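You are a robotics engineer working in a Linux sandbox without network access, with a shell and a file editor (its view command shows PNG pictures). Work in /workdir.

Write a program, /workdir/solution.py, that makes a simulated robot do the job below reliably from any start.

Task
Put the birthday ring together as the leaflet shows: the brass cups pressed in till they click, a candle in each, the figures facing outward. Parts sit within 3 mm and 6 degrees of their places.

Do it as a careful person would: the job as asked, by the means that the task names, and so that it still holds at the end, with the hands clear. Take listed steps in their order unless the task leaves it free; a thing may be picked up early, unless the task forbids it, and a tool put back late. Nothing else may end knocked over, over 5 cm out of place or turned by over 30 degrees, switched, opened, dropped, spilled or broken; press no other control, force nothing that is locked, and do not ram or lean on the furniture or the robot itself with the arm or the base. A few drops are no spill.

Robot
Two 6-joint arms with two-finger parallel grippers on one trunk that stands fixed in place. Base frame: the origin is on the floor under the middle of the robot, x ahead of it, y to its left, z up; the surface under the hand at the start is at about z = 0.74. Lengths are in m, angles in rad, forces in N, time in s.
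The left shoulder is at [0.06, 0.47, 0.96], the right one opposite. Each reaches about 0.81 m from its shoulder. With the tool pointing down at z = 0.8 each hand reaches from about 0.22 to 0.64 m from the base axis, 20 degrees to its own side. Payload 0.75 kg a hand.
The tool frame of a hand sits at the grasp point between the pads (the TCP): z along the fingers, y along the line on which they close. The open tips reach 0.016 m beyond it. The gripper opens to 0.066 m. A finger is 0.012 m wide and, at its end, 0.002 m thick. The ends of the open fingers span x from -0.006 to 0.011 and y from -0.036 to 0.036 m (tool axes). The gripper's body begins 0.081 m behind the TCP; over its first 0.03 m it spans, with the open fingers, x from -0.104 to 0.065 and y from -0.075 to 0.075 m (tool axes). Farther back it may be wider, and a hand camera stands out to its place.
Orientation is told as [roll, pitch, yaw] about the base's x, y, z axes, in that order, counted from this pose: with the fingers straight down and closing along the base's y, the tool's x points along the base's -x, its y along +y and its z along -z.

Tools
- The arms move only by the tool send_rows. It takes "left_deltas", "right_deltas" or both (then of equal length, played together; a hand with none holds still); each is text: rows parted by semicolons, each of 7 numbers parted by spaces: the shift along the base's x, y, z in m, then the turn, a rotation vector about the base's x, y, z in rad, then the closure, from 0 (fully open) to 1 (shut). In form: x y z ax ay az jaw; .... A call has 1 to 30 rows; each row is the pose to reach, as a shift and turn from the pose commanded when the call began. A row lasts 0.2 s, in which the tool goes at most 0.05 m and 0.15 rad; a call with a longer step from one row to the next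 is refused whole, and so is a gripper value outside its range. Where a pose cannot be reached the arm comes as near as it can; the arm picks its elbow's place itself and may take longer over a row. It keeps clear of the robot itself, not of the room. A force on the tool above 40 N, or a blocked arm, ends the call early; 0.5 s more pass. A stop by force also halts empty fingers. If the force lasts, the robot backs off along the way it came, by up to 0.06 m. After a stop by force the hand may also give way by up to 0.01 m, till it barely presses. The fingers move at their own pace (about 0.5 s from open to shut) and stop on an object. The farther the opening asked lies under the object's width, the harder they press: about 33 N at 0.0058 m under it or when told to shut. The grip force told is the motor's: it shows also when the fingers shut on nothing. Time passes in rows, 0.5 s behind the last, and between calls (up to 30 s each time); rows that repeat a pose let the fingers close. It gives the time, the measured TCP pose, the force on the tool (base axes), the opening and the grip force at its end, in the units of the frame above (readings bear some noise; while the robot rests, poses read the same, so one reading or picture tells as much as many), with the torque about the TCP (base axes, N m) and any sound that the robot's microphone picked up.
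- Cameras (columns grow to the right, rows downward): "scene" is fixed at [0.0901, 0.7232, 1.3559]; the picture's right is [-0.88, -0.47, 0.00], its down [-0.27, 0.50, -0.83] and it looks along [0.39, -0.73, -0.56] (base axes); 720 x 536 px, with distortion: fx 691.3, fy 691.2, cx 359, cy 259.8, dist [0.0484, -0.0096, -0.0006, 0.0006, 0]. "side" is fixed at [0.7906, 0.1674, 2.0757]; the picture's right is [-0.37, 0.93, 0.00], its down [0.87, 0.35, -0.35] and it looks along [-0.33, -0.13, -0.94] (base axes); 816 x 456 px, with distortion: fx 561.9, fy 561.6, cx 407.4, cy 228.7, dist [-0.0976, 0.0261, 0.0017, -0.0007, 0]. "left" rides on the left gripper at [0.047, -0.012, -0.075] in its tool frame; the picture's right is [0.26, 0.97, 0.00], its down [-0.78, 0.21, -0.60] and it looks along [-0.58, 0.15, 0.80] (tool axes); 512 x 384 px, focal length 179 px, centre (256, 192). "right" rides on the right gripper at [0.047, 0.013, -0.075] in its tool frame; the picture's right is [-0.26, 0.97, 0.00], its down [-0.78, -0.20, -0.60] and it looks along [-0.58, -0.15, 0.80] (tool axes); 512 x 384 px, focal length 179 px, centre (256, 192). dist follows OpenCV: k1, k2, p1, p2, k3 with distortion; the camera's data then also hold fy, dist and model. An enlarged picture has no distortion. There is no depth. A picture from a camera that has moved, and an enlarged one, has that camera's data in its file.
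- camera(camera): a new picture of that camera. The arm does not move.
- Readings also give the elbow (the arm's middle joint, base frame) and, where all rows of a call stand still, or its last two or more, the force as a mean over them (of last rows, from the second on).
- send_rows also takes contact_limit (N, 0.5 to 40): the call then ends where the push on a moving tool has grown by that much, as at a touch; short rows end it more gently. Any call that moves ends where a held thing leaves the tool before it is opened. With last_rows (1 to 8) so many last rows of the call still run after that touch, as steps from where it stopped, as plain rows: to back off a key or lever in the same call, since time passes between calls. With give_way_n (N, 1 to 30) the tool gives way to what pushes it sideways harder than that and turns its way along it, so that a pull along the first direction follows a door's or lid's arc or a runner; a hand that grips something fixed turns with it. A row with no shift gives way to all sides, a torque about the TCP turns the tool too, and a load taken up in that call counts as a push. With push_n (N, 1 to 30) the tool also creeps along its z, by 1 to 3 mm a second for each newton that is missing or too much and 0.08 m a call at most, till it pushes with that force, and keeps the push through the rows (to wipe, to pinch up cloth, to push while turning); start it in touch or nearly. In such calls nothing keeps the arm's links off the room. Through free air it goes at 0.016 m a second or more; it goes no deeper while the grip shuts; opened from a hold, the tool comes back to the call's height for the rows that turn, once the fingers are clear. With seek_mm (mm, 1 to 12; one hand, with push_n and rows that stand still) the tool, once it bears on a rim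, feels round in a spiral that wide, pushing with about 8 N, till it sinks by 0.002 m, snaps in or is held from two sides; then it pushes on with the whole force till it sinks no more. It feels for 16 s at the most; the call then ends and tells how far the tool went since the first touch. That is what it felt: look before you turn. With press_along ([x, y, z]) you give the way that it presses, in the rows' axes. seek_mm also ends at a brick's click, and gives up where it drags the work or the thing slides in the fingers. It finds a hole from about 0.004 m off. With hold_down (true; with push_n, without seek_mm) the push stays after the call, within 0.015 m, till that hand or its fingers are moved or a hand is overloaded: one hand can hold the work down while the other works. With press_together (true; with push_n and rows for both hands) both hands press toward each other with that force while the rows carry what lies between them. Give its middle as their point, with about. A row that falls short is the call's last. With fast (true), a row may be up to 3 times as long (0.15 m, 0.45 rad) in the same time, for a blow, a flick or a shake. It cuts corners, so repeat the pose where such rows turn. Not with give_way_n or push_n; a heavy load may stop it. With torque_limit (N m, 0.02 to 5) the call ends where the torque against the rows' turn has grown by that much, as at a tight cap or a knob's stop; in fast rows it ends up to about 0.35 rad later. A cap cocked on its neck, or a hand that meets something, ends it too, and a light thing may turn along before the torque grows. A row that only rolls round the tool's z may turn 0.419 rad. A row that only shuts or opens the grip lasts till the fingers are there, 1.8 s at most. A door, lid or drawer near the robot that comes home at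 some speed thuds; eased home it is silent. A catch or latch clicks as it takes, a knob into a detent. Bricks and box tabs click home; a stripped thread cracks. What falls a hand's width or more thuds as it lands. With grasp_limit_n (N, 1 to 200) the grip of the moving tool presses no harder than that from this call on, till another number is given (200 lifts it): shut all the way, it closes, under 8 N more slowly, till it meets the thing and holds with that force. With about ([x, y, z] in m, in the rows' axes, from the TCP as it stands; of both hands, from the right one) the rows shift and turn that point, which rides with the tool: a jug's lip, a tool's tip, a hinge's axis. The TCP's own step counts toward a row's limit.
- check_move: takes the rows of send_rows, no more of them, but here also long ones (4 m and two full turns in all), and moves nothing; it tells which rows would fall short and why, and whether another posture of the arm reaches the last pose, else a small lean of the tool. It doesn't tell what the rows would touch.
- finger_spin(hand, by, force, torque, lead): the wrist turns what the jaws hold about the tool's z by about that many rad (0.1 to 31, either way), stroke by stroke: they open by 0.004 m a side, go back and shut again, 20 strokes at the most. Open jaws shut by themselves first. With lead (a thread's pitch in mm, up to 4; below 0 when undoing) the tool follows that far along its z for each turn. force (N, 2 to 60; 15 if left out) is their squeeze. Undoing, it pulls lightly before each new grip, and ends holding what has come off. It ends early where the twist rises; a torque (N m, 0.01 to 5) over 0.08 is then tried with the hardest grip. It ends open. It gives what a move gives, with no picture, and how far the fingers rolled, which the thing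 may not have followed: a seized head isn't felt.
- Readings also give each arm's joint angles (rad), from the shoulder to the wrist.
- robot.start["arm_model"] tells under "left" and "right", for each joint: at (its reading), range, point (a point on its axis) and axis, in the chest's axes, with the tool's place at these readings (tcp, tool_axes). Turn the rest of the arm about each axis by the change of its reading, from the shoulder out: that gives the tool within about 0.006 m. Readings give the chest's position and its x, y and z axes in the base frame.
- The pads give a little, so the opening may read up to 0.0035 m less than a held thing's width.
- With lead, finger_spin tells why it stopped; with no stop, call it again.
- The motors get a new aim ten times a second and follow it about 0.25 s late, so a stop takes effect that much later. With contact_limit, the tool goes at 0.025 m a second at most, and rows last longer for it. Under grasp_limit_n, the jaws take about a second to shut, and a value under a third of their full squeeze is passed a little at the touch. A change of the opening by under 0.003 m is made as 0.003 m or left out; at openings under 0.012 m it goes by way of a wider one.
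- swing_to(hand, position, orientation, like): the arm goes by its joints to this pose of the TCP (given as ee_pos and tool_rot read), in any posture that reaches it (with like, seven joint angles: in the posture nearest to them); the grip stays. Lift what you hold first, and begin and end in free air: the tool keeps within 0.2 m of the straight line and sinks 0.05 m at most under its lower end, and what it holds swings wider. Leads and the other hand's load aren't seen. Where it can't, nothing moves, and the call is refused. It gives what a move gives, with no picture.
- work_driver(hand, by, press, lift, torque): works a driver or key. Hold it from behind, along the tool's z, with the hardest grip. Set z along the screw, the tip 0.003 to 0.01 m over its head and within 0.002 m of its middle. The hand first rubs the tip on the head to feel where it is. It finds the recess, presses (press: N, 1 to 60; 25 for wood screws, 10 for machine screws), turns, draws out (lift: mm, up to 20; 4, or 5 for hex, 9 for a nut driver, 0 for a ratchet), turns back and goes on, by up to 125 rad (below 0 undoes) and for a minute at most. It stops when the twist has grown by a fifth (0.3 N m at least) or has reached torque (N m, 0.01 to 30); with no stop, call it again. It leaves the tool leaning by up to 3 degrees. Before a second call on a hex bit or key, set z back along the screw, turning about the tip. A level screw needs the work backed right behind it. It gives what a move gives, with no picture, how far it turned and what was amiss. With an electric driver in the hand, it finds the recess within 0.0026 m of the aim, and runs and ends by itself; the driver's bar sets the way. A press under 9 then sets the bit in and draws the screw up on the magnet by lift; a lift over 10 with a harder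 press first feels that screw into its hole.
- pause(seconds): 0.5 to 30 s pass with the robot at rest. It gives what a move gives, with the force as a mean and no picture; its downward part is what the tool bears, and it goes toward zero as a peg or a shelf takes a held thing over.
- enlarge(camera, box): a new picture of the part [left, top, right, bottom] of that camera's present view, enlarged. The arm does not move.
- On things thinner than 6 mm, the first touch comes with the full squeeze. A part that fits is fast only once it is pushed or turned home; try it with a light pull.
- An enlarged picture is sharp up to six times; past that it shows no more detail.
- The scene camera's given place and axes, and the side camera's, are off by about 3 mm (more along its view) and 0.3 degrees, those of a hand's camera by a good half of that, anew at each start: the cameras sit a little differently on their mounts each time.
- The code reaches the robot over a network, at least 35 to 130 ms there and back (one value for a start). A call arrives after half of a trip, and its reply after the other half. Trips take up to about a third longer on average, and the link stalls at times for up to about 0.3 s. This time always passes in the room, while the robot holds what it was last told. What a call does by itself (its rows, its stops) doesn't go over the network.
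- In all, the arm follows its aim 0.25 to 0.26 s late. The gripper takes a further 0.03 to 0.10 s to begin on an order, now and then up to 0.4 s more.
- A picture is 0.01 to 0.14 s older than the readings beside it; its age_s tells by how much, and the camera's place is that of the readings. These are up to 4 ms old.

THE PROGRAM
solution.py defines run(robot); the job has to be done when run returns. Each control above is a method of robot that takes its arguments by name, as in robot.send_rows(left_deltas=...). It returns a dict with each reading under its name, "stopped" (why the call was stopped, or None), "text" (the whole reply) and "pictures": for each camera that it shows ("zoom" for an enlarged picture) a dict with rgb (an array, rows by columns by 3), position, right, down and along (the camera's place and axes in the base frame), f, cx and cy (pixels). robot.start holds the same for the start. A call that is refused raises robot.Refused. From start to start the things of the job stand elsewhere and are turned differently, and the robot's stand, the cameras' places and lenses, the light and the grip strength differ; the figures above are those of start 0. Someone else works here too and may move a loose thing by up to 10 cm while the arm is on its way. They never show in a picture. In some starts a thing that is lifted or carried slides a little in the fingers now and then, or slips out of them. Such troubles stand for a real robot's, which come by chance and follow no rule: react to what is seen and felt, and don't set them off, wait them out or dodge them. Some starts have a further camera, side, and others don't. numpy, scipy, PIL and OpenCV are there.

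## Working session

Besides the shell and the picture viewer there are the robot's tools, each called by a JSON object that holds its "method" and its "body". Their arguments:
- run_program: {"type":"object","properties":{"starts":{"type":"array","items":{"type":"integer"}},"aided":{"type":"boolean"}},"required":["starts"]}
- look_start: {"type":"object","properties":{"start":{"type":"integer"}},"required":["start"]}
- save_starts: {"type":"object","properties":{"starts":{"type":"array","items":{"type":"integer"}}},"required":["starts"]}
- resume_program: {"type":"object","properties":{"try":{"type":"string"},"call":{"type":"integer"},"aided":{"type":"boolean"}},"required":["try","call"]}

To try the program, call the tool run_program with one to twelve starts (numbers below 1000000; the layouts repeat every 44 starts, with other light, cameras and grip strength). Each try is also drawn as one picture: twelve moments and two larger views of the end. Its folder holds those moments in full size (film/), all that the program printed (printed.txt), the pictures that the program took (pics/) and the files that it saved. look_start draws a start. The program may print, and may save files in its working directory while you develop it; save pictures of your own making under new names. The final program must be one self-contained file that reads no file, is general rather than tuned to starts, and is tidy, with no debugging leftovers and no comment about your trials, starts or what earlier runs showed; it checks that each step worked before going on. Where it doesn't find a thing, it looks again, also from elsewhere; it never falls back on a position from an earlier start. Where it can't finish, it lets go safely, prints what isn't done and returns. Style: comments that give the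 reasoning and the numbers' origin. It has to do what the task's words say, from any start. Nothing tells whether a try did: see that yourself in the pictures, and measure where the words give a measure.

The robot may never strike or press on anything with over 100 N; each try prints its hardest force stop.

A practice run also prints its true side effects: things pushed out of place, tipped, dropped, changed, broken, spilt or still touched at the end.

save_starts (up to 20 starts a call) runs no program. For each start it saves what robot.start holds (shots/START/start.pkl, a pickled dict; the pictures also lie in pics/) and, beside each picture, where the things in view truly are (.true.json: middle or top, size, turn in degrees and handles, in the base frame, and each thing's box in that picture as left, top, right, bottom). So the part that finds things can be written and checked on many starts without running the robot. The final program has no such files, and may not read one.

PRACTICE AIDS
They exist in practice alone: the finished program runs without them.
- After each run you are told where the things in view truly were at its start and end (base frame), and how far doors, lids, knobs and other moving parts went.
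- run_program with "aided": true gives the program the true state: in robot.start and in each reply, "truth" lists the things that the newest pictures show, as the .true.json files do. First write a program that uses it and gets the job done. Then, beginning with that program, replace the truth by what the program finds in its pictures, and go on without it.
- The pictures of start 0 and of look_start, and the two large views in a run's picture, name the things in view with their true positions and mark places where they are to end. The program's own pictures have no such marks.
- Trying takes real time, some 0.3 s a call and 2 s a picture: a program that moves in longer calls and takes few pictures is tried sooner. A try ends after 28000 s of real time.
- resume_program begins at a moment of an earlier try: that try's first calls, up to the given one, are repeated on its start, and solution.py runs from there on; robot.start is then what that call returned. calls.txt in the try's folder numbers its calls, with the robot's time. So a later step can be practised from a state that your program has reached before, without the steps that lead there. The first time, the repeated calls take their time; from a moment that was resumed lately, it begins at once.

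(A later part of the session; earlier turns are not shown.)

```bash
cd /workdir && cat src/c_vision.py
```

```text
from b_shapes import *


# ---------------------------------------------------------------- pictures

# Hue and strength of each colour in the plane (log R/G, log B/G), with the table as white:
# hue, half width of the hue (degrees), and the strengths between which it is that colour.
COLOURS = {"blue": (134, 22, 0.20, 9), "green": (-138, 25, 0.20, 9), "yellow": (-78, 13, 0.36, 9),
           "red": (-2, 14, 0.36, 9), "brass": (-73, 15, 0.40, 9), "orange": (-48, 13, 0.48, 9),
           "pink": (17, 20, 0.20, 0.62), "purple": (63, 20, 0.22, 9), "wax": (-72, 11, 0.14, 0.42),
           "wood": (-58, 22, 0.16, 0.70)}


def chroma(rgb):
    level = np.log(rgb + 8.0)      # the 8 keeps the grain of dark pixels from counting as colour
    return level[..., 0] - level[..., 1], level[..., 2] - level[..., 1]


def likeness(rgb, colour):
    """How much white-balanced pixels look like a colour, from 0 to 1."""
    hue, width, weakest, strongest = COLOURS[colour]
    a, b = chroma(rgb)
    strength = np.hypot(a, b)
    off = np.abs(wrap(np.arctan2(b, a) - hue * DEG)) / (width * DEG)
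    return (np.clip(2.0 - 1.5 * off, 0, 1) * np.clip((strength / weakest - 0.7) / 0.6, 0, 1)
            * np.clip((1.15 - strength / strongest) / 0.3, 0, 1))


class View:
    """A picture with its camera; T takes camera axes (right, down, along) to the base frame."""

    def __init__(self, picture, white):
        self.T = pose(np.c_[picture["right"], picture["down"], picture["along"]], picture["position"])
        u, _, vt = np.linalg.svd(self.T[:3, :3])
        self.T[:3, :3] = u @ vt
        self.f = picture["f"]
        self.centre = np.array([picture["cx"], picture["cy"]]) - 0.5
        self.raw = np.asarray(picture["rgb"])
        self.size = np.array(self.raw.shape[1::-1])
        self.hidden = np.zeros(self.raw.shape[:2], np.uint8)
        self.balance(white)

    def balance(self, white):
        # Burnt-out pixels have lost the light's colour cast, so they are left as they are.
        rgb = cv2.GaussianBlur(self.raw.astype(np.float32), (0, 0), 0.6)
        burnt = np.clip((rgb.min(2, keepdims=True) - 205) / 45, 0, 1)
        self.rgb = (rgb / (white + burnt * (1 - white))).astype(np.float32)
        self.maps = {}

    def likeness(self, colour):
        if colour not in self.maps:
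            self.maps[colour] = (255 * likeness(self.rgb, colour)).astype(np.uint8)
        return self.maps[colour].astype(np.float32) / 255

    def project(self, points):
        local = (points - self.T[:3, 3]) @ self.T[:3, :3]
        return local[..., :2] / np.maximum(local[..., 2:], 0.003) * self.f + self.centre

    def depth(self, points):
        return (points - self.T[:3, 3]) @ self.T[:3, 2]

    def ray(self, pixels):
        d = (np.asarray(pixels, float) - self.centre) / self.f
        return np.concatenate([d, np.ones_like(d[..., :1])], -1) @ self.T[:3, :3].T

    def on_plane(self, pixels, z):
        d = self.ray(pixels)
        return self.T[:3, 3] + d * ((z - self.T[2, 3]) / np.minimum(d[..., 2:], -1e-3))

    def inside(self, pixels, border=0):
        return ((pixels >= border) & (pixels <= self.size - 1 - border)).all(-1)

    def sample(self, pixels, image=None):
        """The picture's values on a two-dimensional array of pixels."""
        return cv2.remap(self.rgb if image is None else image, pixels.astype(np.float32), None,
                         cv2.INTER_LINEAR, borderMode=cv2.BORDER_REPLICATE)

    def lookup(self, mask, pixels):
        u, v = np.clip(np.rint(pixels), 0, self.size - 1).astype(int).T
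        return mask[v, u] > 0

    def draw(self, solids, T):
        """The silhouette of solids at the pose T."""
        mask = np.zeros_like(self.hidden)
        eye = apply(inverse(T), self.T[:3, 3])
        for solid in solids:
            front = solid.facing(eye)
            corners = [solid.rings[i][None] for i in (0, -1) if front[i, 0]]
            for faces in corners + [solid.quads[front[1:-1]]]:
                points = apply(T, faces)
                points = points[(self.depth(points) > 0.003).all(-1)]
                pixels = np.rint(np.clip(self.project(points), -3000, 3000) * 8).astype(np.int32)
                shown = ((pixels.max(1) > 0) & (pixels.min(1) < 8 * self.size)).all(-1)
                for polygon in pixels[shown]:
                    cv2.fillPoly(mask, [polygon], 1, shift=3)
        return mask


def table_white(rgb):
    """The light's colour cast, taken from the commonest pale colour in a picture."""
    pixels = rgb[::3, ::3].reshape(-1, 3).astype(np.float32)
    pixels = pixels[(pixels.min(1) > 85) & (pixels.max(1) < 245)]
    if len(pixels) < 200:
        return np.ones(3, np.float32)
    a, b = chroma(pixels)
    near = np.hypot(a - 0.04, b + 0.06) < 0.2
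    for _ in range(4):
        if near.sum() < 100:
            return np.ones(3, np.float32)
        near = np.hypot(a - np.median(a[near]), b - np.median(b[near])) < 0.05
    return np.median(pixels[near] / pixels[near].mean(1, keepdims=True), 0)


# ---------------------------------------------------------------- fitting shapes to pictures

def spread(shift, tilt, axes=np.eye(3)):
    """Information matrix of a pose from its standard deviations along and about some axes."""
    blocks = [axes @ np.diag(1.0 / np.square(np.broadcast_to(s, 3))) @ axes.T for s in (shift, tilt)]
    return np.block([[blocks[0], np.zeros((3, 3))], [np.zeros((3, 3)), blocks[1]]])


class Body:
    """A shape whose pose is being fitted, with what was known of that pose before.

    Sunk is the length of its foot that may be hidden in a hole. Cups holds the poses, in a
    quarter's own frame, of the cups that sit in it.
    """

    def __init__(self, kind, T, prior, sunk=-1.0):
        self.kind, self.T, self.before, self.prior, self.sunk = kind, T.copy(), T.copy(), prior, sunk
        self.cups = []
        self.count = self.matched = 0

    def pieces(self):
        return [self] + [Body("cup", self.T @ seat, None, DEPTH["cup"] + 0.5 * MM) for seat in self.cups]

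    @property
    def score(self):
        """The share of the outline in view that lies on edges of the right colour."""
        return self.matched / max(self.count, 12)


def outline_points(view, body, cover, low_cover, spacing=4.0):
    """Points on a body's outline: places, outward normals in the picture, and their colours.

    Cover marks the pixels where something hides the body, low_cover where only its foot.
    """
    solids = SOLIDS[body.kind]
    eye = apply(inverse(body.T), view.T[:3, 3])
    own = view.draw(solids, body.T)
    found = []
    for solid in solids:
        a, b = (apply(body.T, ends) for ends in solid.contour(eye))
        keep = (view.depth(a) > 0.01) & (view.depth(b) > 0.01)
        a, b = a[keep], b[keep]
        along = view.project(b) - view.project(a)
        length = np.minimum(norm(along), 300)
        ends = np.cumsum(length)
        if len(ends) == 0 or ends[-1] < spacing:
            continue
        at = np.arange(spacing / 2, ends[-1], max(spacing, ends[-1] / 400))
        edge = np.searchsorted(ends, at)
        points = b[edge] + (a - b)[edge] * ((ends[edge] - at) / length[edge])[:, None]
        normals = unit(along[edge])[:, ::-1] * [-1, 1]
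        keep = (~view.lookup(own, view.project(points) + 2.0 * normals)
                & ((points - body.T[:3, 3]) @ body.T[:3, 2] > body.sunk))
        found.append((points[keep], normals[keep], solid.colour))
    if body.kind in QUARTERS:
        found += [hole_points(view, body.T, hole, spacing) for hole in HOLES]
    if body.kind == "cup" and eye[2] > 0.5 * norm(eye) and view.f / norm(eye) > 2500:
        found = cup_points(view, body.T, *found[0][:2], spacing)
    result = []
    for points, normals, colour in found:
        pixels = view.project(points)
        keep = (view.inside(pixels, 4) & ~view.lookup(cover, pixels)
                & ~(view.lookup(low_cover, pixels) & (points[:, 2] < TABLE + RING_HEIGHT - 4 * MM)))
        if keep.any():
            result.append((points[keep], normals[keep], colour))
    return result


def hole_points(view, T, hole, spacing):
    """The rim of a hole's dark bore, which on the near side may hide behind the chamfer."""
    eye = apply(inverse(T), view.T[:3, 3]) - hole
    size = view.f * HOLE_RADIUS / norm(eye)
    if eye[2] < 0.3 * norm(eye) or size < 5 or view.depth(apply(T, hole)) < 0.02:
        return np.zeros((0, 3)), np.zeros((0, 2)), "dark"
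    out = round_about(size, spacing)
    upper = (out @ eye - HOLE_RADIUS > eye[2])[:, None]
    local = hole + out * HOLE_RADIUS + np.where(upper, out * CHAMFER, -UP * CHAMFER)
    return *circle_points(view, T, local, out), "dark"


def cup_points(view, T, points, normals, spacing):
    """From close above, a cup's wall mirrors what lies round it, so only its edges tell: the rim,
    the mouth of its dark bore, and what shows of the bore's floor, which gives the tilt."""
    eye = apply(inverse(T), view.T[:3, 3])
    wall = apply(inverse(T), points)[:, 2] < CUP_HEIGHT - 0.5 * MM
    found = [(points[wall], normals[wall], "any")]
    for radius, depth, colour in ((CUP_RIM, 0, "any"), (CUP_MOUTH, 0, "dark"), (CUP_FLOOR, DEPTH["candle"], "any")):
        out = round_about(view.f * radius / norm(eye), spacing)
        local = out * radius + UP * (CUP_HEIGHT - depth)
        at_mouth = local + (eye - local) * depth / (eye[2] - local[0, 2])
        shown = (norm(at_mouth[:, :2]) < CUP_MOUTH - 0.6 * MM) | (depth == 0)
        found.append((*circle_points(view, T, local[shown], out[shown]), colour))
    return found


def round_about(size, spacing):
    """Level directions that are evenly spaced round a circle of this radius in pixels."""
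    angle = np.linspace(0, 2 * np.pi, int(np.clip(2 * np.pi * size / spacing, 8, 48)), endpoint=False)
    return np.c_[np.cos(angle), np.sin(angle), 0 * angle]


def circle_points(view, T, local, out):
    points = apply(T, local)
    along = view.project(apply(T, local + 0.1 * MM * cross(UP, out))) - view.project(points)
    return points, unit(along)[:, ::-1] * [-1, 1]


def find_edges(view, pixels, normals, colour, reach):
    """For each outline point, the distance along its normal to the best edge, and its quality."""
    half = 2
    step = max(reach / 24, 1.0)
    count = int(np.ceil(reach / step))
    t = np.arange(-count - half - 1, count + half + 2) * step
    line = pixels[:, None] + t[None, :, None] * normals[:, None]
    across = (normals[:, ::-1] * [-1, 1])[:, None]
    rgb = (view.sample(line - across) + view.sample(line) + view.sample(line + across)) / 3
    index = np.arange(half + 1, len(t) - half - 1)
    inner, outer = rgb[:, index - half], rgb[:, index + half]
    level = np.log(rgb + 12)
    slope = norm(level[:, index + 1] - level[:, index - 1])
    strength = slope / (slope + 0.12)
    if colour == "any":
        quality = strength ** 2
    elif colour == "dark":
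        fits = np.clip((np.log(outer.sum(-1) + 30) - np.log(inner.sum(-1) + 30)) / 0.25, 0, 1)
        quality = strength * fits
    else:
        like = likeness(rgb, colour)
        within = np.maximum(like[:, index - half], like[:, index - half - 1])
        beyond = np.minimum(like[:, index + half], like[:, index + half + 1])
        # Against a background of a like colour only the edge itself tells, so it counts less.
        quality = strength * within * (1 - 0.7 * beyond)
    best = np.argmax(quality * (1 - 0.35 * (t[index] / (count * step)) ** 2), 1)
    rows = np.arange(len(best))
    # The edge lies where the blend from the inner to the outer colour changes fastest.
    blend = (rgb * unit(outer - inner)[rows, best][:, None]).sum(-1)
    rise = np.maximum(np.diff(blend, axis=1), 0)
    window = index[best][:, None] + np.arange(-half, half)
    weight = rise[rows[:, None], window] ** 2 + 1e-9
    offset = ((t[window] + step / 2) * weight).sum(1) / weight.sum(1)
    return offset, quality[rows, best]


def fit(views, bodies, camera_prior=None, others=(), reaches=(12, 6, 3, 3)):
    """Move the bodies, and the camera if it has a prior, till outlines lie on the edges seen.

    With a camera prior, all views come from one place. The search narrows through reaches (pixels).
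    Others are (kind, pose) of things that may stand in front. Returns the information matrix.
    """
    start = views[0].T.copy()
    size = 6 * (len(bodies) + 1)
    for reach in reaches:
        matches = []
        for view in views:
            eye = view.T[:3, 3]
            things = [(piece, body) for body in bodies for piece in body.pieces()]
            things += [(Body(kind, T, None), None) for kind, T in others]
            things.sort(key=lambda thing: nearness(thing[0], eye))
            cover = view.hidden.copy()
            masks = [view.draw(SOLIDS[piece.kind], piece.T) for piece, _ in things]
            low = [lies_low(piece) for piece, _ in things]
            for i, (piece, body) in enumerate(things):
                if body is not None:
                    low_cover = sum((mask for j, mask in enumerate(masks) if low[i] and low[j] and j != i),
                                    np.zeros_like(cover))
                    for points, normals, colour in outline_points(view, piece, cover, low_cover):
                        pixels = view.project(points)
                        offset, quality = find_edges(view, pixels, normals, colour, reach)
                        matches.append((view, body, apply(inverse(body.T), points), normals,
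                                        pixels + offset[:, None] * normals, quality))
                if not low[i]:
                    cover |= cv2.dilate(masks[i], np.ones((5, 5), np.uint8))
        for softness in (0.6, 0.3, 0.15):
            H, g = np.zeros((size, size)), np.zeros(size)
            H[:6, :6] = np.eye(6) * 1e14 if camera_prior is None else camera_prior
            g[:6] = -H[:6, :6] @ difference(views[0].T, start)
            for i, body in enumerate(bodies):
                k = slice(6 * i + 6, 6 * i + 12)
                H[k, k], g[k] = body.prior, -body.prior @ difference(body.T, body.before)
                body.count = body.matched = 0
            for view, body, local, normals, edges, quality in matches:
                points = apply(body.T, local)
                pixels = view.project(points)
                miss = ((edges - pixels) * normals).sum(1)
                slant = ((pixels - view.centre) * normals).sum(1, keepdims=True)
                push = np.c_[normals * view.f, -slant] @ view.T[:3, :3].T / view.depth(points)[:, None]
                J = np.c_[-push, -cross(points - view.T[:3, 3], push),
                          push, cross(points - body.T[:3, 3], push)]
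                # An edge is good to about a pixel, and a shape to 0.2 mm; neighbours err alike.
                grain = np.hypot(0.7, 0.2 * MM * view.f / view.depth(points))
                scale = np.maximum(grain, softness * reach)
                weight = (np.clip((quality - 0.08) / 0.3, 0, 1) / (1 + (miss / scale) ** 2) ** 2
                          / (2 * scale) ** 2)
                # Glare and rounded edges make a whole outline up to 0.3 mm too wide or narrow,
                # which must not be taken for distance; so what that explains is left out.
                swell = 0.25 * MM * view.f / view.depth(points)
                weighted = J.T * weight
                weighted -= np.outer(weighted @ swell, weight * swell) / (1 + weight @ swell ** 2)
                k = np.r_[0:6, 6 * bodies.index(body) + 6 + np.arange(6)]
                H[np.ix_(k, k)] += weighted @ J
                g[k] += weighted @ miss
                body.count += len(miss)
                body.matched += int(((np.abs(miss) < 2 * grain) & (quality > 0.15)).sum())
            step = np.linalg.solve(H, g)
            if camera_prior is not None:
                camera = nudged(views[0].T, step[:6])
                for view in views:
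                    view.T = camera
            for i, body in enumerate(bodies):
                body.T = nudged(body.T, step[6 * i + 6:6 * i + 12])
    return H


def lies_low(body):
    return body.kind in QUARTERS and body.T[2, 3] < TABLE + 4 * MM


def nearness(body, eye):
    """Sorts things from front to back; quarters on the table lie under everything else."""
    if lies_low(body):
        return 10.0
    return norm(body.T[:2, 3] - eye[:2]) - 5 * max(body.T[2, 3] - TABLE, 0)
```

```bash
cd /workdir && cat src/e_finding.py src/f_table.py
```

```text
from d_arm import *


# ---------------------------------------------------------------- finding the parts

CELL = 3 * MM
LAYERS = np.array([4, 11, 19, 28, 38, 49, 61]) * MM      # heights over the table
AREA = (np.array([0.14, -0.52]), np.array([0.82, 0.52]))  # all that the hands can reach on it


def grid_points(area, z):
    x, y = np.meshgrid(*(np.arange(low, high, CELL) for low, high in zip(*area)), indexing="ij")
    return np.stack([x, y, np.full_like(x, z)], -1)


def seen_at(view, points, image, hidden):
    """A picture's values at a grid of points, and weights that are zero where it shows none."""
    pixels = view.project(points)
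    depth = view.depth(points)
    shown = view.inside(pixels, 1) & (depth > 0.02) & (view.sample(pixels, hidden) == 0)
    # Pictures count by their sharpness, up to the half millimetre per pixel that is of use.
    return view.sample(pixels, image), shown * np.minimum(view.f / np.maximum(depth, 0.02) / 2000, 1) ** 2


def colour_volume(views, colour, area, layers, known=()):
    """How far the views agree on a colour in each cell of space; things known hide their part."""
    total = weights = 0.0
    for view in views:
        hidden = view.hidden.copy()
        for kind, T in known:
            hidden |= cv2.dilate(view.draw(SOLIDS[kind], T), np.ones((3, 3), np.uint8))
        points = np.concatenate([grid_points(area, TABLE + z) for z in layers])
        like, weight = seen_at(view, points, view.likeness(colour), hidden)
        total, weights = total + like * weight, weights + weight
    # A cell that no picture shows speaks neither for the colour nor against it.
    volume = (total + 0.3 * 0.02) / (weights + 0.02)
    return volume.reshape(len(layers), -1, volume.shape[1])


def proposals(views, kind, area=AREA, known=(), on_ring=False, least=0.45):
    """Poses of a part that are filled with its colour: for one place after another, the best few."""
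    layers = LAYERS[1:2] if kind in QUARTERS else LAYERS
    volume = colour_volume(views, SOLIDS[kind][0].colour, area, layers, known)
    seeds = np.argwhere(volume.max(0) > 0.55)
    volume = np.pad(volume, ((0, 0), (30, 30), (30, 30)))
    options, ways, scores = [], [], []
    for way, rest in enumerate(resting_poses(kind, on_ring)):
        standing = abs(rest[2, 2]) > 0.9 and kind not in QUARTERS
        for yaw in range(0, 360 if not standing else 180 if kind in FIGURES else 1, 10):
            T = pose(rot_z(yaw * DEG)) @ rest
            core = apply(T, CORES[kind])
            middle = np.zeros(2) if kind in QUARTERS else core[:, :2].mean(0)
            cells = seeds[:, None] + 30 + np.rint((core[:, :2] - middle) / CELL).astype(int)
            layer = np.abs(core[:, 2:] - TABLE - layers).argmin(1)
            scores.append(volume[layer, cells[..., 0], cells[..., 1]].mean(1))
            options.append(shifted(T, np.r_[-middle, 0]))
            ways.append(way)
    scores = np.array(scores)
    apart = 70 * MM if kind in QUARTERS else 30 * MM if kind in FIGURES else 20 * MM
    while scores.size and scores.max() > least:
        near = norm(seeds - seeds[scores.max(0).argmax()]) * CELL < apart
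        best, chosen = scores[:, near].max(1), []
        for i in np.argsort(-best):
            alike = [options[j] for j in chosen if ways[j] == ways[i]]
            if (best[i] > 0.75 * best.max() and len(alike) < 2
                    and all(norm(difference(options[i], T)[3:]) > 35 * DEG for T in alike)):
                chosen.append(i)
        # Where a pose fits over a patch of cells, the patch's middle is taken.
        places = [area[0] + seeds[near][scores[i, near] > best[i] - 0.03].mean(0) * CELL for i in chosen]
        yield best.max(), [shifted(options[i], np.r_[place, 0]) for i, place in zip(chosen, places)]
        scores[:, near] = 0


def resting_body(kind, T, shift=5 * MM, yaw=15 * DEG):
    """A body for a part that rests on the table, where only a candle has room to lean."""
    standing = abs(T[2, 2]) > 0.9
    rise, tip = (0.2 * MM, 0.1 * DEG) if standing and kind != "candle" else (2 * MM, 2 * DEG)
    sunk = 15 * MM if standing and kind == "candle" else -1.0
    return Body(kind, T, spread([shift, shift, rise], [tip, tip, yaw]), sunk)


def showing(views, kind, T, most=5):
    """The views that show a part best."""
    def worth(view):
        core = apply(T, CORES[kind])
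        pixels = view.project(core)
        share = np.mean(view.inside(pixels, 2) & ~view.lookup(view.hidden, pixels) & (view.depth(core) > 0.02))
        return share ** 2 * view.f / norm(core.mean(0) - view.T[:3, 3]) * (share > 0.3)

    return [view for view in sorted(views, key=worth, reverse=True)[:most] if worth(view) > 0]


def find(views, kind, area=AREA, known=(), on_ring=False):
    """Parts of a kind that the views show, as fitted bodies, the surest first."""
    found = []
    for _, (colour_score, poses) in zip(range(30), proposals(views, kind, area, known, on_ring)):
        bodies = [resting_body(kind, T) for T in poses]
        chosen = showing(views, kind, poses[0])
        if not chosen:
            continue
        for body in bodies:
            reach = 4 * MM * max(view.f / view.depth(body.T[:3, 3]) for view in chosen)
            fit(chosen, [body], None, known, (max(reach, 5), max(reach / 2, 4), 3))
        best = max(bodies, key=lambda body: body.score)
        best.colour_score = colour_score
        found.append(best)
    return sorted(found, key=lambda body: -body.score * body.colour_score)


# ---------------------------------------------------------------- calibrating the arms
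# The hands lie some degrees from where they are read, mostly through the joints' zeros. Seeing
# the same parts from many postures gives those zeros, and the parts' places along with them.

ERROR_SPREAD = np.r_[0.025, 0.010, 0.010, 0.055, 0.055, 0.055, [4 * MM] * 3, [0.005] * 3,
                     [0.7 * MM] * 3, [0.004] * 3]


def camera_shift(views):
    """How far a camera sits from its nominal place, from where it sees the open fingertips."""
    shifts = []
    for view in views:
        view.T, view.hidden = view.arm.mount, np.zeros_like(view.hidden)
        tips = Body("fingertips", np.eye(4), spread(2.5 * MM, 1e-4))
        fit([view], [tips], reaches=(24, 12, 6, 3))
        shifts.append((tips.matched, -tips.T[:3, 3]))
    shifts.sort(key=lambda item: -item[0])
    return np.median([shift for _, shift in shifts[:len(shifts) // 2 + 1]], 0)


class Sighting:
    """A part's pose as one picture alone has it, and how well that picture tells it."""

    def __init__(self, view, index, body, information):
        self.view, self.index, self.camera, self.T = view, index, view.T, body.T
        sight = body.T[:3, 3] - view.T[:3, 3]
        # A blurred outline seems a little too large or small, which spoils the distance of small
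        # parts; the readings themselves are good to half a millimetre and a tenth of a degree.
        blur = np.r_[sight * (0.004 if body.kind in QUARTERS else 0.05), np.zeros(3)]
        noise = np.diag(np.r_[[0.7 * MM] * 3, [0.003] * 3] ** 2)
        self.information = np.linalg.inv(np.linalg.inv(information) + np.outer(blur, blur) + noise)


def sighting(view, index, kind, T, others, slack):
    """Fit a part to one picture, from a pose that may be off by slack; None if it does not fit."""
    tip = 0.1 if kind in QUARTERS else 0.03
    body = Body(kind, T, spread(2 * slack, [tip, tip, 0.15]), resting_body(kind, T).sunk)
    reach = slack * view.f / view.depth(T[:3, 3])
    H = fit([view], [body], None, others, [r for r in (reach, reach * 0.6, reach * 0.3) if r > 4] + [4, 3])
    if body.score > 0.6 and body.matched > (40 if kind in QUARTERS else 12):
        return Sighting(view, index, body, H[6:, 6:] - 0.9 * body.prior)
    return None


def adjust(arms, sightings, parts, centres):
    """Solve for the arms' errors, which scatter about centres, and the poses of parts."""
    base = 18 * len(arms)
    for round_ in range(8):
        size = base + 6 * len(parts)
        H, g = np.zeros((size, size)), np.zeros(size)
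        for i, arm in enumerate(arms):
            k = slice(18 * i, 18 * i + 18)
            H[k, k], g[k] = np.diag(ERROR_SPREAD ** -2), (centres[i] - arm.errors) / ERROR_SPREAD ** 2
        for i, part in enumerate(parts):
            k = slice(base + 6 * i, base + 6 * i + 6)
            H[k, k], g[k] = part.prior, -part.prior @ difference(part.T, part.before)
        slopes = {view: camera_slopes(view) for view in {s.view for s in sightings}}
        for s in sightings:
            camera, slope = slopes[s.view]
            T = parts[s.index].T
            miss = difference(s.camera @ inverse(camera) @ T, s.T)
            moved = np.vstack([slope[:3] + cross(slope[3:].T, T[:3, 3] - camera[:3, 3]).T, slope[3:]])
            J = np.c_[-moved, np.eye(6)]
            # The first rounds forgive much; the later ones leave out what does not agree.
            W = s.information / (1 + miss @ s.information @ miss / (9 * 4.0 ** max(4 - round_, 0)))
            k = np.r_[18 * arms.index(s.view.arm) + np.arange(18), base + 6 * s.index + np.arange(6)]
            H[np.ix_(k, k)] += J.T @ W @ J
            g[k] -= J.T @ W @ miss
        step = np.linalg.solve(H, g)
        for i, arm in enumerate(arms):
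            arm.calibrate(arm.errors + step[18 * i:18 * i + 18])
        for i, part in enumerate(parts):
            part.T = nudged(part.T, step[base + 6 * i:base + 6 * i + 6])


def camera_slopes(view):
    """A view's camera pose, and how it changes with each of its arm's errors."""
    arm, errors = view.arm, view.arm.errors
    poses = []
    for step in np.vstack([np.eye(18) * 1e-5, np.zeros(18)]):
        arm.calibrate(errors + step)
        poses.append(arm.tool(view.q) @ arm.eye)
    return poses[-1], np.array([difference(T, poses[-1]) for T in poses[:-1]]).T / 1e-5


def first_sightings(views):
    """The quarters as each picture alone shows them, before the arms are calibrated."""
    sightings = []
    for view in views:
        for index, kind in enumerate(QUARTERS):
            for _, (_, poses) in zip(range(2), proposals([view], kind, least=0.65)):
                sightings.append(sighting(view, index, kind, poses[0], (), 12 * MM))
    return [s for s in sightings if s is not None]


def calibrate(arms, views):
    """Find the arms' errors and the four quarters; None if a quarter was not seen."""
    centres = []
    for arm in arms:
        own = [view for view in views if view.arm is arm]
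        arm.white = np.median([table_white(view.raw) for view in own], 0)
        for view in own:
            view.balance(arm.white)
        centres.append(np.r_[np.zeros(12), camera_shift(own), np.zeros(3)])
        arm.calibrate(centres[-1])
        for view in own:
            view.place()
    sightings, parts = first_sightings(views), []
    for index, kind in enumerate(QUARTERS):
        poses = [s.T for s in sightings if s.index == index]
        if len(poses) < 2:
            return None
        # The sighting nearest to the others starts each quarter off, so stray ones do not.
        T = min(poses, key=lambda T: sum(min(norm(T[:2, 3] - U[:2, 3]), 0.06) for U in poses))
        parts.append(resting_body(kind, flat(*T[:2, 3], yaw_of(T)), 0.1, 1.0))
    for slack in (6 * MM, 3 * MM, None):
        adjust(arms, sightings, parts, centres)
        for view in views:
            view.place()
        if slack:
            sightings = [sighting(view, index, part.kind, part.T,
                                  [(other.kind, other.T) for other in parts if other is not part], slack)
                         for index, part in enumerate(parts)
                         for view in showing(views, part.kind, part.T, len(views))]
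            sightings = [s for s in sightings if s is not None]
    return parts
from e_finding import *


# ---------------------------------------------------------------- what else is on the table

LEAFLET_SIZE = np.array([420, 305]) * MM     # A3 on a stand that leans back by 30 degrees
LEAFLET_AXES = rot_y(30 * DEG) @ np.array([[0, 0, -1], [-1, 0, 0], [0, 1, 0.0]])
# Patches of plain colour in its drawings: mm right of its middle and up from the table.
LEAFLET_SPOTS = {"blue": [(-178, 222), (-153, 232), (-130, 230), (88, 76), (101, 78)],
                 "green": [(-81, 228), (-74, 208), (71, 48), (76, 35), (-135, 45)],
                 "yellow": [(45, 206), (75, 211), (88, 25), (112, 28), (-100, 23)],
                 "red": [(175, 240), (181, 222), (124, 58), (118, 70), (-70, 52)]}


def find_leaflet(views):
    """The leaflet's pose (x right, y up its face, z out of it), or None if no view shows it."""
    def match(places):
        score = 0.0
        for colour, spots in LEAFLET_SPOTS.items():
            x, y, z = (np.array(spots) * MM @ LEAFLET_AXES[:, :2].T).T
            c, s = np.cos(places[:, 2:]), np.sin(places[:, 2:])
            points = np.stack([places[:, :1] + c * x - s * y, places[:, 1:2] + s * x + c * y,
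                               TABLE + z + 0 * c], -1)
            seen = [seen_at(view, points, view.likeness(colour), view.hidden) for view in views]
            score += (sum(like * weight for like, weight in seen)
                      / (sum(weight for _, weight in seen) + 0.02)).mean(1)
        return score / len(LEAFLET_SPOTS)

    place, span = np.array([0.65, 0.0, 0.0]), np.array([0.15, 0.3, 12 * DEG])
    for steps in (np.array([8 * MM, 8 * MM, 4 * DEG]), np.array([2 * MM, 2 * MM, 0.7 * DEG])):
        axes = [np.arange(-reach, reach + step / 2, step) for reach, step in zip(span, steps)]
        places = place + np.stack(np.meshgrid(*axes), -1).reshape(-1, 3)
        score = match(places)
        place, span = places[score > 0.95 * score.max()].mean(0), 1.5 * steps
    return flat(*place) @ pose(LEAFLET_AXES) if score.max() > 0.4 else None


def bareness(view):
    """How much each pixel looks like the bare table: pale, and not much darker than in a shadow."""
    light = view.rgb.mean(2)
    pale = np.clip((0.20 - np.hypot(*chroma(view.rgb))) / 0.08, 0, 1)
    usual = np.percentile(light[(pale > 0.5) & (view.hidden == 0)], 70) if pale.any() else 255
    return (pale * np.clip((light / usual - 0.22) / 0.1, 0, 1)).astype(np.float32)


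class Table:
    """Where the table top is bare, and how high the racks and other people's things stand on it."""

    def __init__(self, views, parts):
        self.leaflet = find_leaflet(views)
        points = grid_points(AREA, TABLE + LAYERS[0])
        self.cells = points[..., :2]
        total, weights, clear = 0.01, 0.01, []
        for view in views:
            known = np.zeros_like(view.hidden)
            for kind, T in parts:
                known |= cv2.dilate(view.draw(SOLIDS[kind], T), np.ones((7, 7), np.uint8))
            bare = bareness(view)
            clear.append(cv2.erode(np.max([bare, view.likeness("wood"), known], 0), np.ones((5, 5))))
            bare, weight = seen_at(view, points, bare, view.hidden | known)
            total, weights = total + bare * np.sqrt(weight), weights + np.sqrt(weight)
        covered = total / weights < 0.6

        # The floor shows along the map's near border; thin dark lines, like the joint to the
        # next table, must not tie other things to it.
        solid = ndimage.binary_opening(np.pad(covered, 2, "edge"), np.ones((4, 4)))[2:-2, 2:-2]
        labels, _ = ndimage.label(solid)
        floor = np.isin(labels, labels[0][labels[0] > 0])
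        behind = np.zeros_like(floor)
        if self.leaflet is not None:
            behind = leaflet_distance(self.leaflet, points) < 3 * MM
        rim = ndimage.binary_dilation(floor, iterations=5)     # it lies in the robot's shadow
        taken = ndimage.binary_opening(covered & ~rim & ~behind, np.ones((3, 3)))

        # The wooden racks are boards 20 mm thick. Above that, the space over a taken cell is
        # empty from where one view sees the table, a board or a known part through it.
        steps = np.arange(22, 200, 4) * MM
        stacks = points[taken][:, None] * [1, 1, 0] + np.outer(TABLE + steps, UP)
        empty = np.zeros(stacks.shape[:2], bool)
        for view, image in zip(views, clear):
            bare, weight = seen_at(view, stacks, image, view.hidden)
            empty |= (bare > 0.7) & (weight > 0)
        empty[:, -1] = True
        self.heights = np.zeros(taken.shape)
        self.heights[taken] = steps[empty.argmax(1)]

        under_parts = np.zeros_like(covered)
        for kind, T in parts:
            for x, y, radius, _ in columns(kind, T):
                under_parts |= norm(self.cells - [x, y]) < radius + 12 * MM
        self.bare = ((weights > 0.06) | under_parts) & ~taken & ~floor & ~behind
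        self.room = ndimage.distance_transform_edt(np.pad(self.bare, 1))[1:-1, 1:-1] * CELL
        tops = ndimage.maximum_filter(self.heights, 2, origin=-1)[::2, ::2]
        self.columns = np.c_[self.cells[::2, ::2][tops > 0] + CELL / 2,
                             np.full((tops > 0).sum(), CELL), TABLE + tops[tops > 0]]

    def room_at(self, places):
        """The radius of the bare patch round each of these places."""
        index = np.clip(np.rint((places - AREA[0]) / CELL).astype(int), 0, np.array(self.room.shape) - 1)
        return self.room[index[..., 0], index[..., 1]]


def leaflet_distance(leaflet, points):
    """Distance from the leaflet and from the space behind it that its stand takes up."""
    u, v, out = np.moveaxis(apply(inverse(leaflet), points), -1, 0)
    beyond = np.maximum([np.abs(u) - LEAFLET_SIZE[0] / 2, v - LEAFLET_SIZE[1], out], 0)
    return np.sqrt((beyond ** 2).sum(0))


def columns(kind, T):
    """A part as upright cylinders that contain it: rows of x, y, radius and top."""
    if kind in QUARTERS:
        angle = np.linspace(-42, 42, 13) * DEG
        spine = np.vstack([np.c_[r * np.sin(angle), r * np.cos(angle) - 82, 0 * angle + 18]
                           for r in (69, 82, 95)] + [[64.3, -30.4, 18]])
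        return np.insert(apply(T, spine * MM), 2, 9.5 * MM, axis=1)
    if kind in FIGURES and T[2, 2] > 0.9:
        half, top = corners(kind).max(0)[::2]
        spine = apply(T, [(x, 0, top) for x in np.linspace(-1, 1, 5) * (half - 5 * MM)] + [(0, 0, 17 * MM)])
        return np.insert(spine, 2, [7 * MM] * 5 + [11 * MM], axis=1)
    if abs(T[2, 2]) > 0.9:
        radius, top = corners(kind).max(0)[::2]
        ends = apply(T, np.outer([0, 0.5, 1], UP * top))
        return np.c_[ends[:, :2], [radius] * 3, np.maximum(ends[:, 2], ends[[0, 0, 2], 2])]
    # A lying part is covered by thin columns over its corners and its core.
    points = apply(T, np.vstack([corners(kind), CORES[kind]]))
    cells = np.unique(np.rint(points[:, :2] / (5 * MM)), axis=0) * 5 * MM
    return np.c_[cells, np.tile([6 * MM if kind == "candle" else 4 * MM, points[:, 2].max()], (len(cells), 1))]
```

```bash
cd /workdir && cat src/d_arm.py
```

```text
from c_vision import *


# ---------------------------------------------------------------- the arms
# Link lengths, joint ranges and the camera's mount are those of robot.start["arm_model"] and of
# the data sheet. The left arm is the mirror image of the right one.

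UPPER_ARM, FOREARM, WRIST = 0.30585, 0.300, 0.1997
ELBOW_CRANK = 0.19595              # the upper arm's own bend
MOUNT = pose(np.array([[-0.2560, -0.7758, -0.5767], [0.9667, -0.2055, -0.1527],
                       [0.0, -0.5966, 0.8025]]), (0.0472, 0.01245, -0.0755))
# Inside the joints' ranges, and clear of a straight elbow or wrist: with the elbow under 0.75 rad
# its friction alone reads as nearly the 40 N that stop a move.
LOWEST = np.array([-1.3, -1.0, 0.75, -2.2, 0.3, -2.98])
HIGHEST = np.array([2.0, 1.18, 2.7, 2.2, 2.14, 2.98])
EASY_ELBOW = 0.9                   # bent this far, the elbow's friction reads as 30 N at the most
# Friction keeps each joint this far behind its aim (rad), and the arm hangs this far under it,
# with the wrist 0.45 m out. At the shoulder both grow with the reach, by the second row a metre.
DRAG = np.array([[2.5, 21.0, 10.0, 2.5, 5.5, 4.0], [0, 24.0, 0, 0, 0, 0]]) * 1e-3
SAG = np.array([[0.0, 23.0, 6.0, 0.0, 0.5, 0.0], [0, 53.0, 0, 0, 0, 0]]) * 1e-3
# The torque with which each joint follows its aim (N m per rad), from its lag under a push. The
# elbow's friction bears half of what comes on it, so it counts as twice as stiff as it is.
STIFFNESS = np.array([43.0, 265.0, 450.0, 24.0, 45.0, 10.0])


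class Trouble(Exception):
    """A step did not go as planned; the text says how."""


class Arm:
    """One arm. Poses are true ones, as far as errors holds what its readings get wrong."""

    def __init__(self, robot, name):
        self.robot, self.name = robot, name
        self.side = 1 if name == "right" else -1
        self.shoulder = np.array([0.06, -0.47 * self.side, 0.96])
        mirror = np.diag([1.0, self.side, 1.0, 1.0])
        self.mount = mirror @ MOUNT @ np.diag([self.side, 1.0, 1.0, 1.0])
        self.calibrate(np.zeros(18))
        self.drag, self.sag = DRAG.copy(), SAG.copy()
        self.white = np.ones(3, np.float32)
        self.jaw, self.clicked = 0.0, False
        self.frame = robot.start["pictures"][name]     # a whole picture, for the camera's lens
        self.read(robot.start)
        self.aim, self.stop = self.q, None

    def calibrate(self, errors):
        """Errors: six of the joints' zeros, six of the shoulder's pose, six of the camera's."""
        self.errors = errors
        self.base = nudged(pose(None, self.shoulder), errors[6:12]) @ pose(None, -self.shoulder)
        self.eye = nudged(self.mount, errors[12:])

    def reading(self, q):
        """The tool's pose that the robot reads, or is told, at these joint angles."""
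        waist = rot_z(self.side * q[0])
        forearm = waist @ rot_y(q[1] + q[2])
        R = forearm @ rot_z(self.side * q[3]) @ rot_y(q[4]) @ rot_z(self.side * q[5])
        elbow = self.shoulder + waist @ rot_y(q[1] + ELBOW_CRANK)[:, 2] * UPPER_ARM
        return pose(R, elbow + forearm[:, 2] * FOREARM + R[:, 2] * WRIST)

    def angles(self, T, elbow=ELBOW_CRANK):
        """The inverse of reading, elbow up; the wrist stays in the reach of this elbow angle."""
        x, y, z = (T[..., :3, 3] - T[..., :3, 2] * WRIST - self.shoulder).T
        reach = UPPER_ARM ** 2 + FOREARM ** 2 + 2 * UPPER_ARM * FOREARM * np.cos(elbow - ELBOW_CRANK)
        waist, out = np.arctan2(y, x), np.minimum(np.hypot(x, y), np.sqrt(np.abs(reach - z ** 2)))
        cosine = (out ** 2 + z ** 2 - UPPER_ARM ** 2 - FOREARM ** 2) / (2 * UPPER_ARM * FOREARM)
        bend = np.arccos(np.clip(cosine, -1, 1))
        rise = np.arctan2(out, z) - np.arctan2(FOREARM * np.sin(bend), UPPER_ARM + FOREARM * np.cos(bend))
        M = rot_y(-rise - bend) @ rot_z(-waist) @ T[..., :3, :3]
        return np.stack([self.side * waist, rise - ELBOW_CRANK, bend + ELBOW_CRANK,
                         self.side * np.arctan2(M[..., 1, 2], M[..., 0, 2]),
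                         np.arccos(np.clip(M[..., 2, 2], -1, 1)),
                         self.side * np.arctan2(M[..., 2, 1], -M[..., 2, 0])], -1)

    def tool(self, q):
        return self.base @ self.reading(q + self.errors[:6])

    def joints(self, T, elbow=0.5):
        q = self.angles(inverse(self.base) @ T, elbow + self.errors[2]) - self.errors[:6]
        q[..., 5] = wrap(q[..., 5])
        return q

    def reaches(self, T, margin=0.0):
        q = self.joints(T)
        return ((q >= LOWEST + margin) & (q <= HIGHEST - margin)).all(-1)

    @property
    def T(self):
        return self.tool(self.q)

    def read(self, reply):
        # The pose is told in finer steps than the joints are, so the joints are taken from it.
        roll, pitch, yaw = reply[self.name + "_tool_rot"]
        self.q = self.angles(pose(rot_z(yaw) @ rot_y(pitch) @ rot_x(roll) @ DOWN,
                                  reply[self.name + "_ee_pos"]))
        self.width = reply[self.name + "_gripper_width"]
        self.clicked |= any(sound in str(reply.get("heard")) for sound in ("snap", "click"))
        self.reply = reply

    def swing(self, q):
        """Aim at these joint angles in absolute terms, which rows, being relative, cannot do."""
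        T = self.reading(q)
        R = T[:3, :3] @ DOWN
        angles = [np.arctan2(R[2, 1], R[2, 2]), -np.arcsin(R[2, 0]), np.arctan2(R[1, 0], R[0, 0])]
        with contextlib.suppress(self.robot.Refused):
            self.read(self.robot.swing_to(hand=self.name, position=T[:3, 3].tolist(),
                                          orientation=[float(a) for a in angles],
                                          like=np.insert(q, 2, 0.0).tolist()))
            self.aim = self.q if self.reply["stopped"] else q

    def play(self, aims):
        """Send the joints through these aims. Returns whether they ran without a stop."""
        steps = []
        for aim in aims:
            last = steps[-1] if steps else self.aim
            step = difference(self.reading(aim), self.reading(last))
            count = int(max(norm(step[:3]) / 0.036, norm(step[3:]) / 0.12)) + 1
            steps += [last + (aim - last) * (i + 1) / count for i in range(count)]
        for first in range(0, len(steps), 24):
            chunk, origin = steps[first:first + 24], self.reading(self.aim)
            rows = "; ".join(" ".join(f"{v:.5f}" for v in (*difference(self.reading(q), origin), self.jaw))
                             for q in chunk)
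            self.read(self.robot.send_rows(**{self.name + "_deltas": rows}))
            short = "out of reach" in self.reply["text"]
            self.aim, self.stop = chunk[-1], self.reply["stopped"] or "a row fell short" * short
            if self.stop:
                # A stop leaves the aim near where the arm has got to; it is set anew.
                self.aim = self.q
                self.swing(self.aim_for(np.zeros(6)))
                return False
        return True

    def lag(self, q, way):
        """How far each joint's aim is from it while it turns this way (1 or -1) or rests (0)."""
        out = UPPER_ARM * np.sin(q[1] + ELBOW_CRANK) + FOREARM * np.sin(q[1] + q[2])
        return np.array([1, out - 0.45]) @ (way * self.drag - self.sag)

    def follow(self, path):
        """Move the joints along a path, aiming ahead of it by what their friction holds back."""
        path = np.array(path)
        moves = np.diff(np.vstack([self.q, path]), axis=0)
        way, travelled, aims = np.zeros(6), np.zeros(6), []
        for q, move in zip(path, moves):
            # A joint turns about only for more than the 1.5 mrad step of its encoder.
            travelled = np.where(move * travelled < 0, move, travelled + move)
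            way = np.where(np.abs(travelled) > 1.2e-3, np.sign(travelled), way)
            aims.append(q + self.lag(q, way))
        # The slack is taken up first, so that all joints set off together.
        first = path[min(2, len(path) - 1)] - self.q
        if not self.play([self.q + self.lag(self.q, np.sign(first) * (np.abs(first) > 1.2e-3))] + aims):
            return False
        # Each arm has its own friction, which is learnt a little from every move.
        more = np.clip(self.aim - self.q - self.lag(self.q, way), -DRAG[0], DRAG[0]) * np.abs(way)
        self.drag[0] += 0.12 * more * way
        self.sag[0] -= 0.12 * more
        return True

    def line(self, start, end, step=0.02, elbow=0.5):
        """Joint angles along a straight line between two poses, as near as the arm reaches."""
        whole = difference(end, start)
        count = int(max(norm(whole[:3]) / step, norm(whole[3:]) / 0.1)) + 1
        poses = np.array([nudged(start, whole * (i + 1) / count) for i in range(count)])
        return list(np.clip(self.joints(poses, elbow), LOWEST - 0.08, HIGHEST + 0.04))

    def upward(self, T, height, step=0.02):
        """A line straight up, but drawn in by some millimetres where it would stretch the elbow."""
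        return self.line(T, shifted(T, UP * height), step, min(self.joints(T)[2], EASY_ELBOW))

    def glide(self, T, step=0.02):
        return self.follow(self.line(self.T, T, step))

    def lift(self, height):
        return self.follow(self.upward(self.T, height, 0.006))

    def slopes(self, point):
        """How a point of the tool moves, and how the tool turns, with each joint."""
        at = pose(None, point)
        return np.array([difference(self.tool(self.q + step) @ at, self.T @ at)
                         for step in np.eye(6) * 1e-5]).T / 1e-5

    def aim_for(self, step):
        """The aim for a small step; joints that are to stay aim at the middle of their slack."""
        return self.q + step + self.lag(self.q, np.sign(step))

    def nudge(self, step, still=()):
        """A correction. A joint that rests further behind its aim than expected has that much more
        friction, so the step is added to that aim. The joints named as still keep theirs."""
        aim = self.aim_for(step)
        aim = np.where((self.aim + step - aim) * step > 0, self.aim + step, aim)
        aim[list(still)] = self.aim[list(still)]
        return self.play([aim])

    def relax(self):
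        return self.play([self.aim_for(np.zeros(6))])

    def dip(self, T, point, span=0.0, height=7 * MM):
        """Lower a point of the tool through where it is at the pose T, true to about 0.7 mm.

        Joints that set off together stick and slip by a millimetre or two. So the waist and the
        elbow line up a little higher, and the shoulder alone goes down. A feature that spans some
        length has to be turned right as well.
        """
        hover = self.joints(T)
        hover[1] += height / self.slopes(point)[2, 1]
        if not self.follow(list(np.linspace(self.q, hover, 5)[1:])):
            return False
        at, used = pose(None, point), [0, 1, 2, 5][:3 + (span > 0)]
        for nudges_left in range(7, -1, -1):
            J, miss = self.slopes(point), difference(T @ at, self.T @ at)
            left = miss - J[:, 1] * miss[2] / J[2, 1]
            if norm(left[:2]) + span * abs(left[5]) < 0.6 * MM + span * 0.004 or not nudges_left:
                break
            step = np.zeros(6)
            step[used] = np.linalg.solve(J[np.ix_(used, used)], miss[used])
            if not self.nudge(step * (np.abs(step) > [0.0005, 0, 0.001, 0, 0, 0.002]), still=[1, 3, 4]):
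                return False
        aim = self.aim_for(np.eye(6)[1] * (miss[2] - 3 * MM) / J[2, 1])
        return self.play([(self.aim + aim) / 2, aim])

    def sink(self, depth):
        """Go straight down, giving way sideways, till something bears the tool or by this depth.

        The arm gives 0.3 mm a newton near its shoulder and 1.2 mm far out; no step presses with
        more than 11 N.
        """
        floor = self.T[2, 3] - depth
        stride = min(8 * MM, 11 * (self.slopes(np.zeros(3))[2] ** 2 / STIFFNESS).sum())
        while self.T[2, 3] > floor:
            before = self.T
            step = self.joints(shifted(before, -UP * stride)) - self.q
            aim = self.aim_for(step * [0, 1, 0, 0, 0, 0]) + step * [1, 0, 1, 1, 1, 1]
            if not self.play([aim - step / 2, aim]):
                return False
            if before[2, 3] - self.T[2, 3] < 0.375 * stride:
                break
        return True

    def press(self, point, force):
        """Press a point of the tool straight down with a force, and ease off again."""
        step = self.slopes(point)[:3].T @ (-UP * force) / STIFFNESS
        touch = self.aim_for(step * [0, 1, 0, 0, 0, 0]) - step * [0, 1, 0, 0, 0, 0]
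        self.play([touch + step * share for share in (0.2, 0.4, 0.6, 0.8, 1, 1, 1, 1, 0.5, 0)])

    def set_jaw(self, width):
        self.jaw = float(np.clip(1 - width / OPEN, 0, 1))
        return self.play([self.aim])

    def picture(self, box):
        return self.robot.enlarge(camera=self.name, box=[int(v) for v in box])["pictures"]["zoom"]

    def wide_view(self):
        """The upper half of the camera's view, which the fingers leave free, at twice the size."""
        left, right = self.picture((0, 0, 256, 192)), self.picture((256, 0, 512, 192))
        return HandView(self, dict(left, rgb=np.hstack([left["rgb"], right["rgb"]])))

    def close_view(self, points, border=12 * MM):
        """A picture enlarged, by four times at most, to what lies round these points."""
        local = apply(inverse(self.T @ self.eye), points)
        depth = np.maximum(local[:, 2:], 0.03)
        f, centre, size = self.frame["f"], [self.frame["cx"], self.frame["cy"]], np.array([512, 384])
        low = np.clip(((local[:, :2] - border) / depth * f).min(0) + centre, 0, size)
        high = np.clip(((local[:, :2] + border) / depth * f).max(0) + centre, 0, size)
        extent = np.ceil(128 * max(((high - low) / size).max(), 0.25)) * np.array([4, 3])
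        corner = np.clip(np.rint((low + high - extent) / 2), 0, size - extent)
        return HandView(self, self.picture((*corner, *(corner + extent))))


def evenly(start, end):
    """Joint angles that go evenly from start to end."""
    count = int((np.abs(end - start) / [0.05, 0.05, 0.05, 0.09, 0.09, 0.09]).max()) + 1
    return list(np.linspace(start, end, count + 1)[1:])


class HandView(View):
    """A picture from a hand's camera, in which the fingers hide their part."""

    def __init__(self, arm, picture):
        super().__init__(picture, arm.white)
        self.arm, self.q, self.width = arm, arm.q, arm.width
        self.place()

    def place(self):
        """Put the camera where the arm's calibration has it."""
        tool = self.arm.tool(self.q)
        self.T = tool @ self.arm.eye
        fingers = self.draw(finger_solids(self.width), tool)
        self.hidden = cv2.dilate(fingers, np.ones((2 * int(self.f / 90) + 1,) * 2, np.uint8))

    @property
    def tool(self):
        """The tool's pose that goes with the camera's, which a fit may have corrected."""
        return self.T @ inverse(self.arm.eye)


def tool_axes(yaw, lean=0.0, toward=0.0):
    """Fingers down with the camera behind them as seen along yaw, then leant to point toward."""
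    return turn(lean * np.array([np.sin(toward), -np.cos(toward), 0])) @ rot_z(yaw) @ DOWN
```

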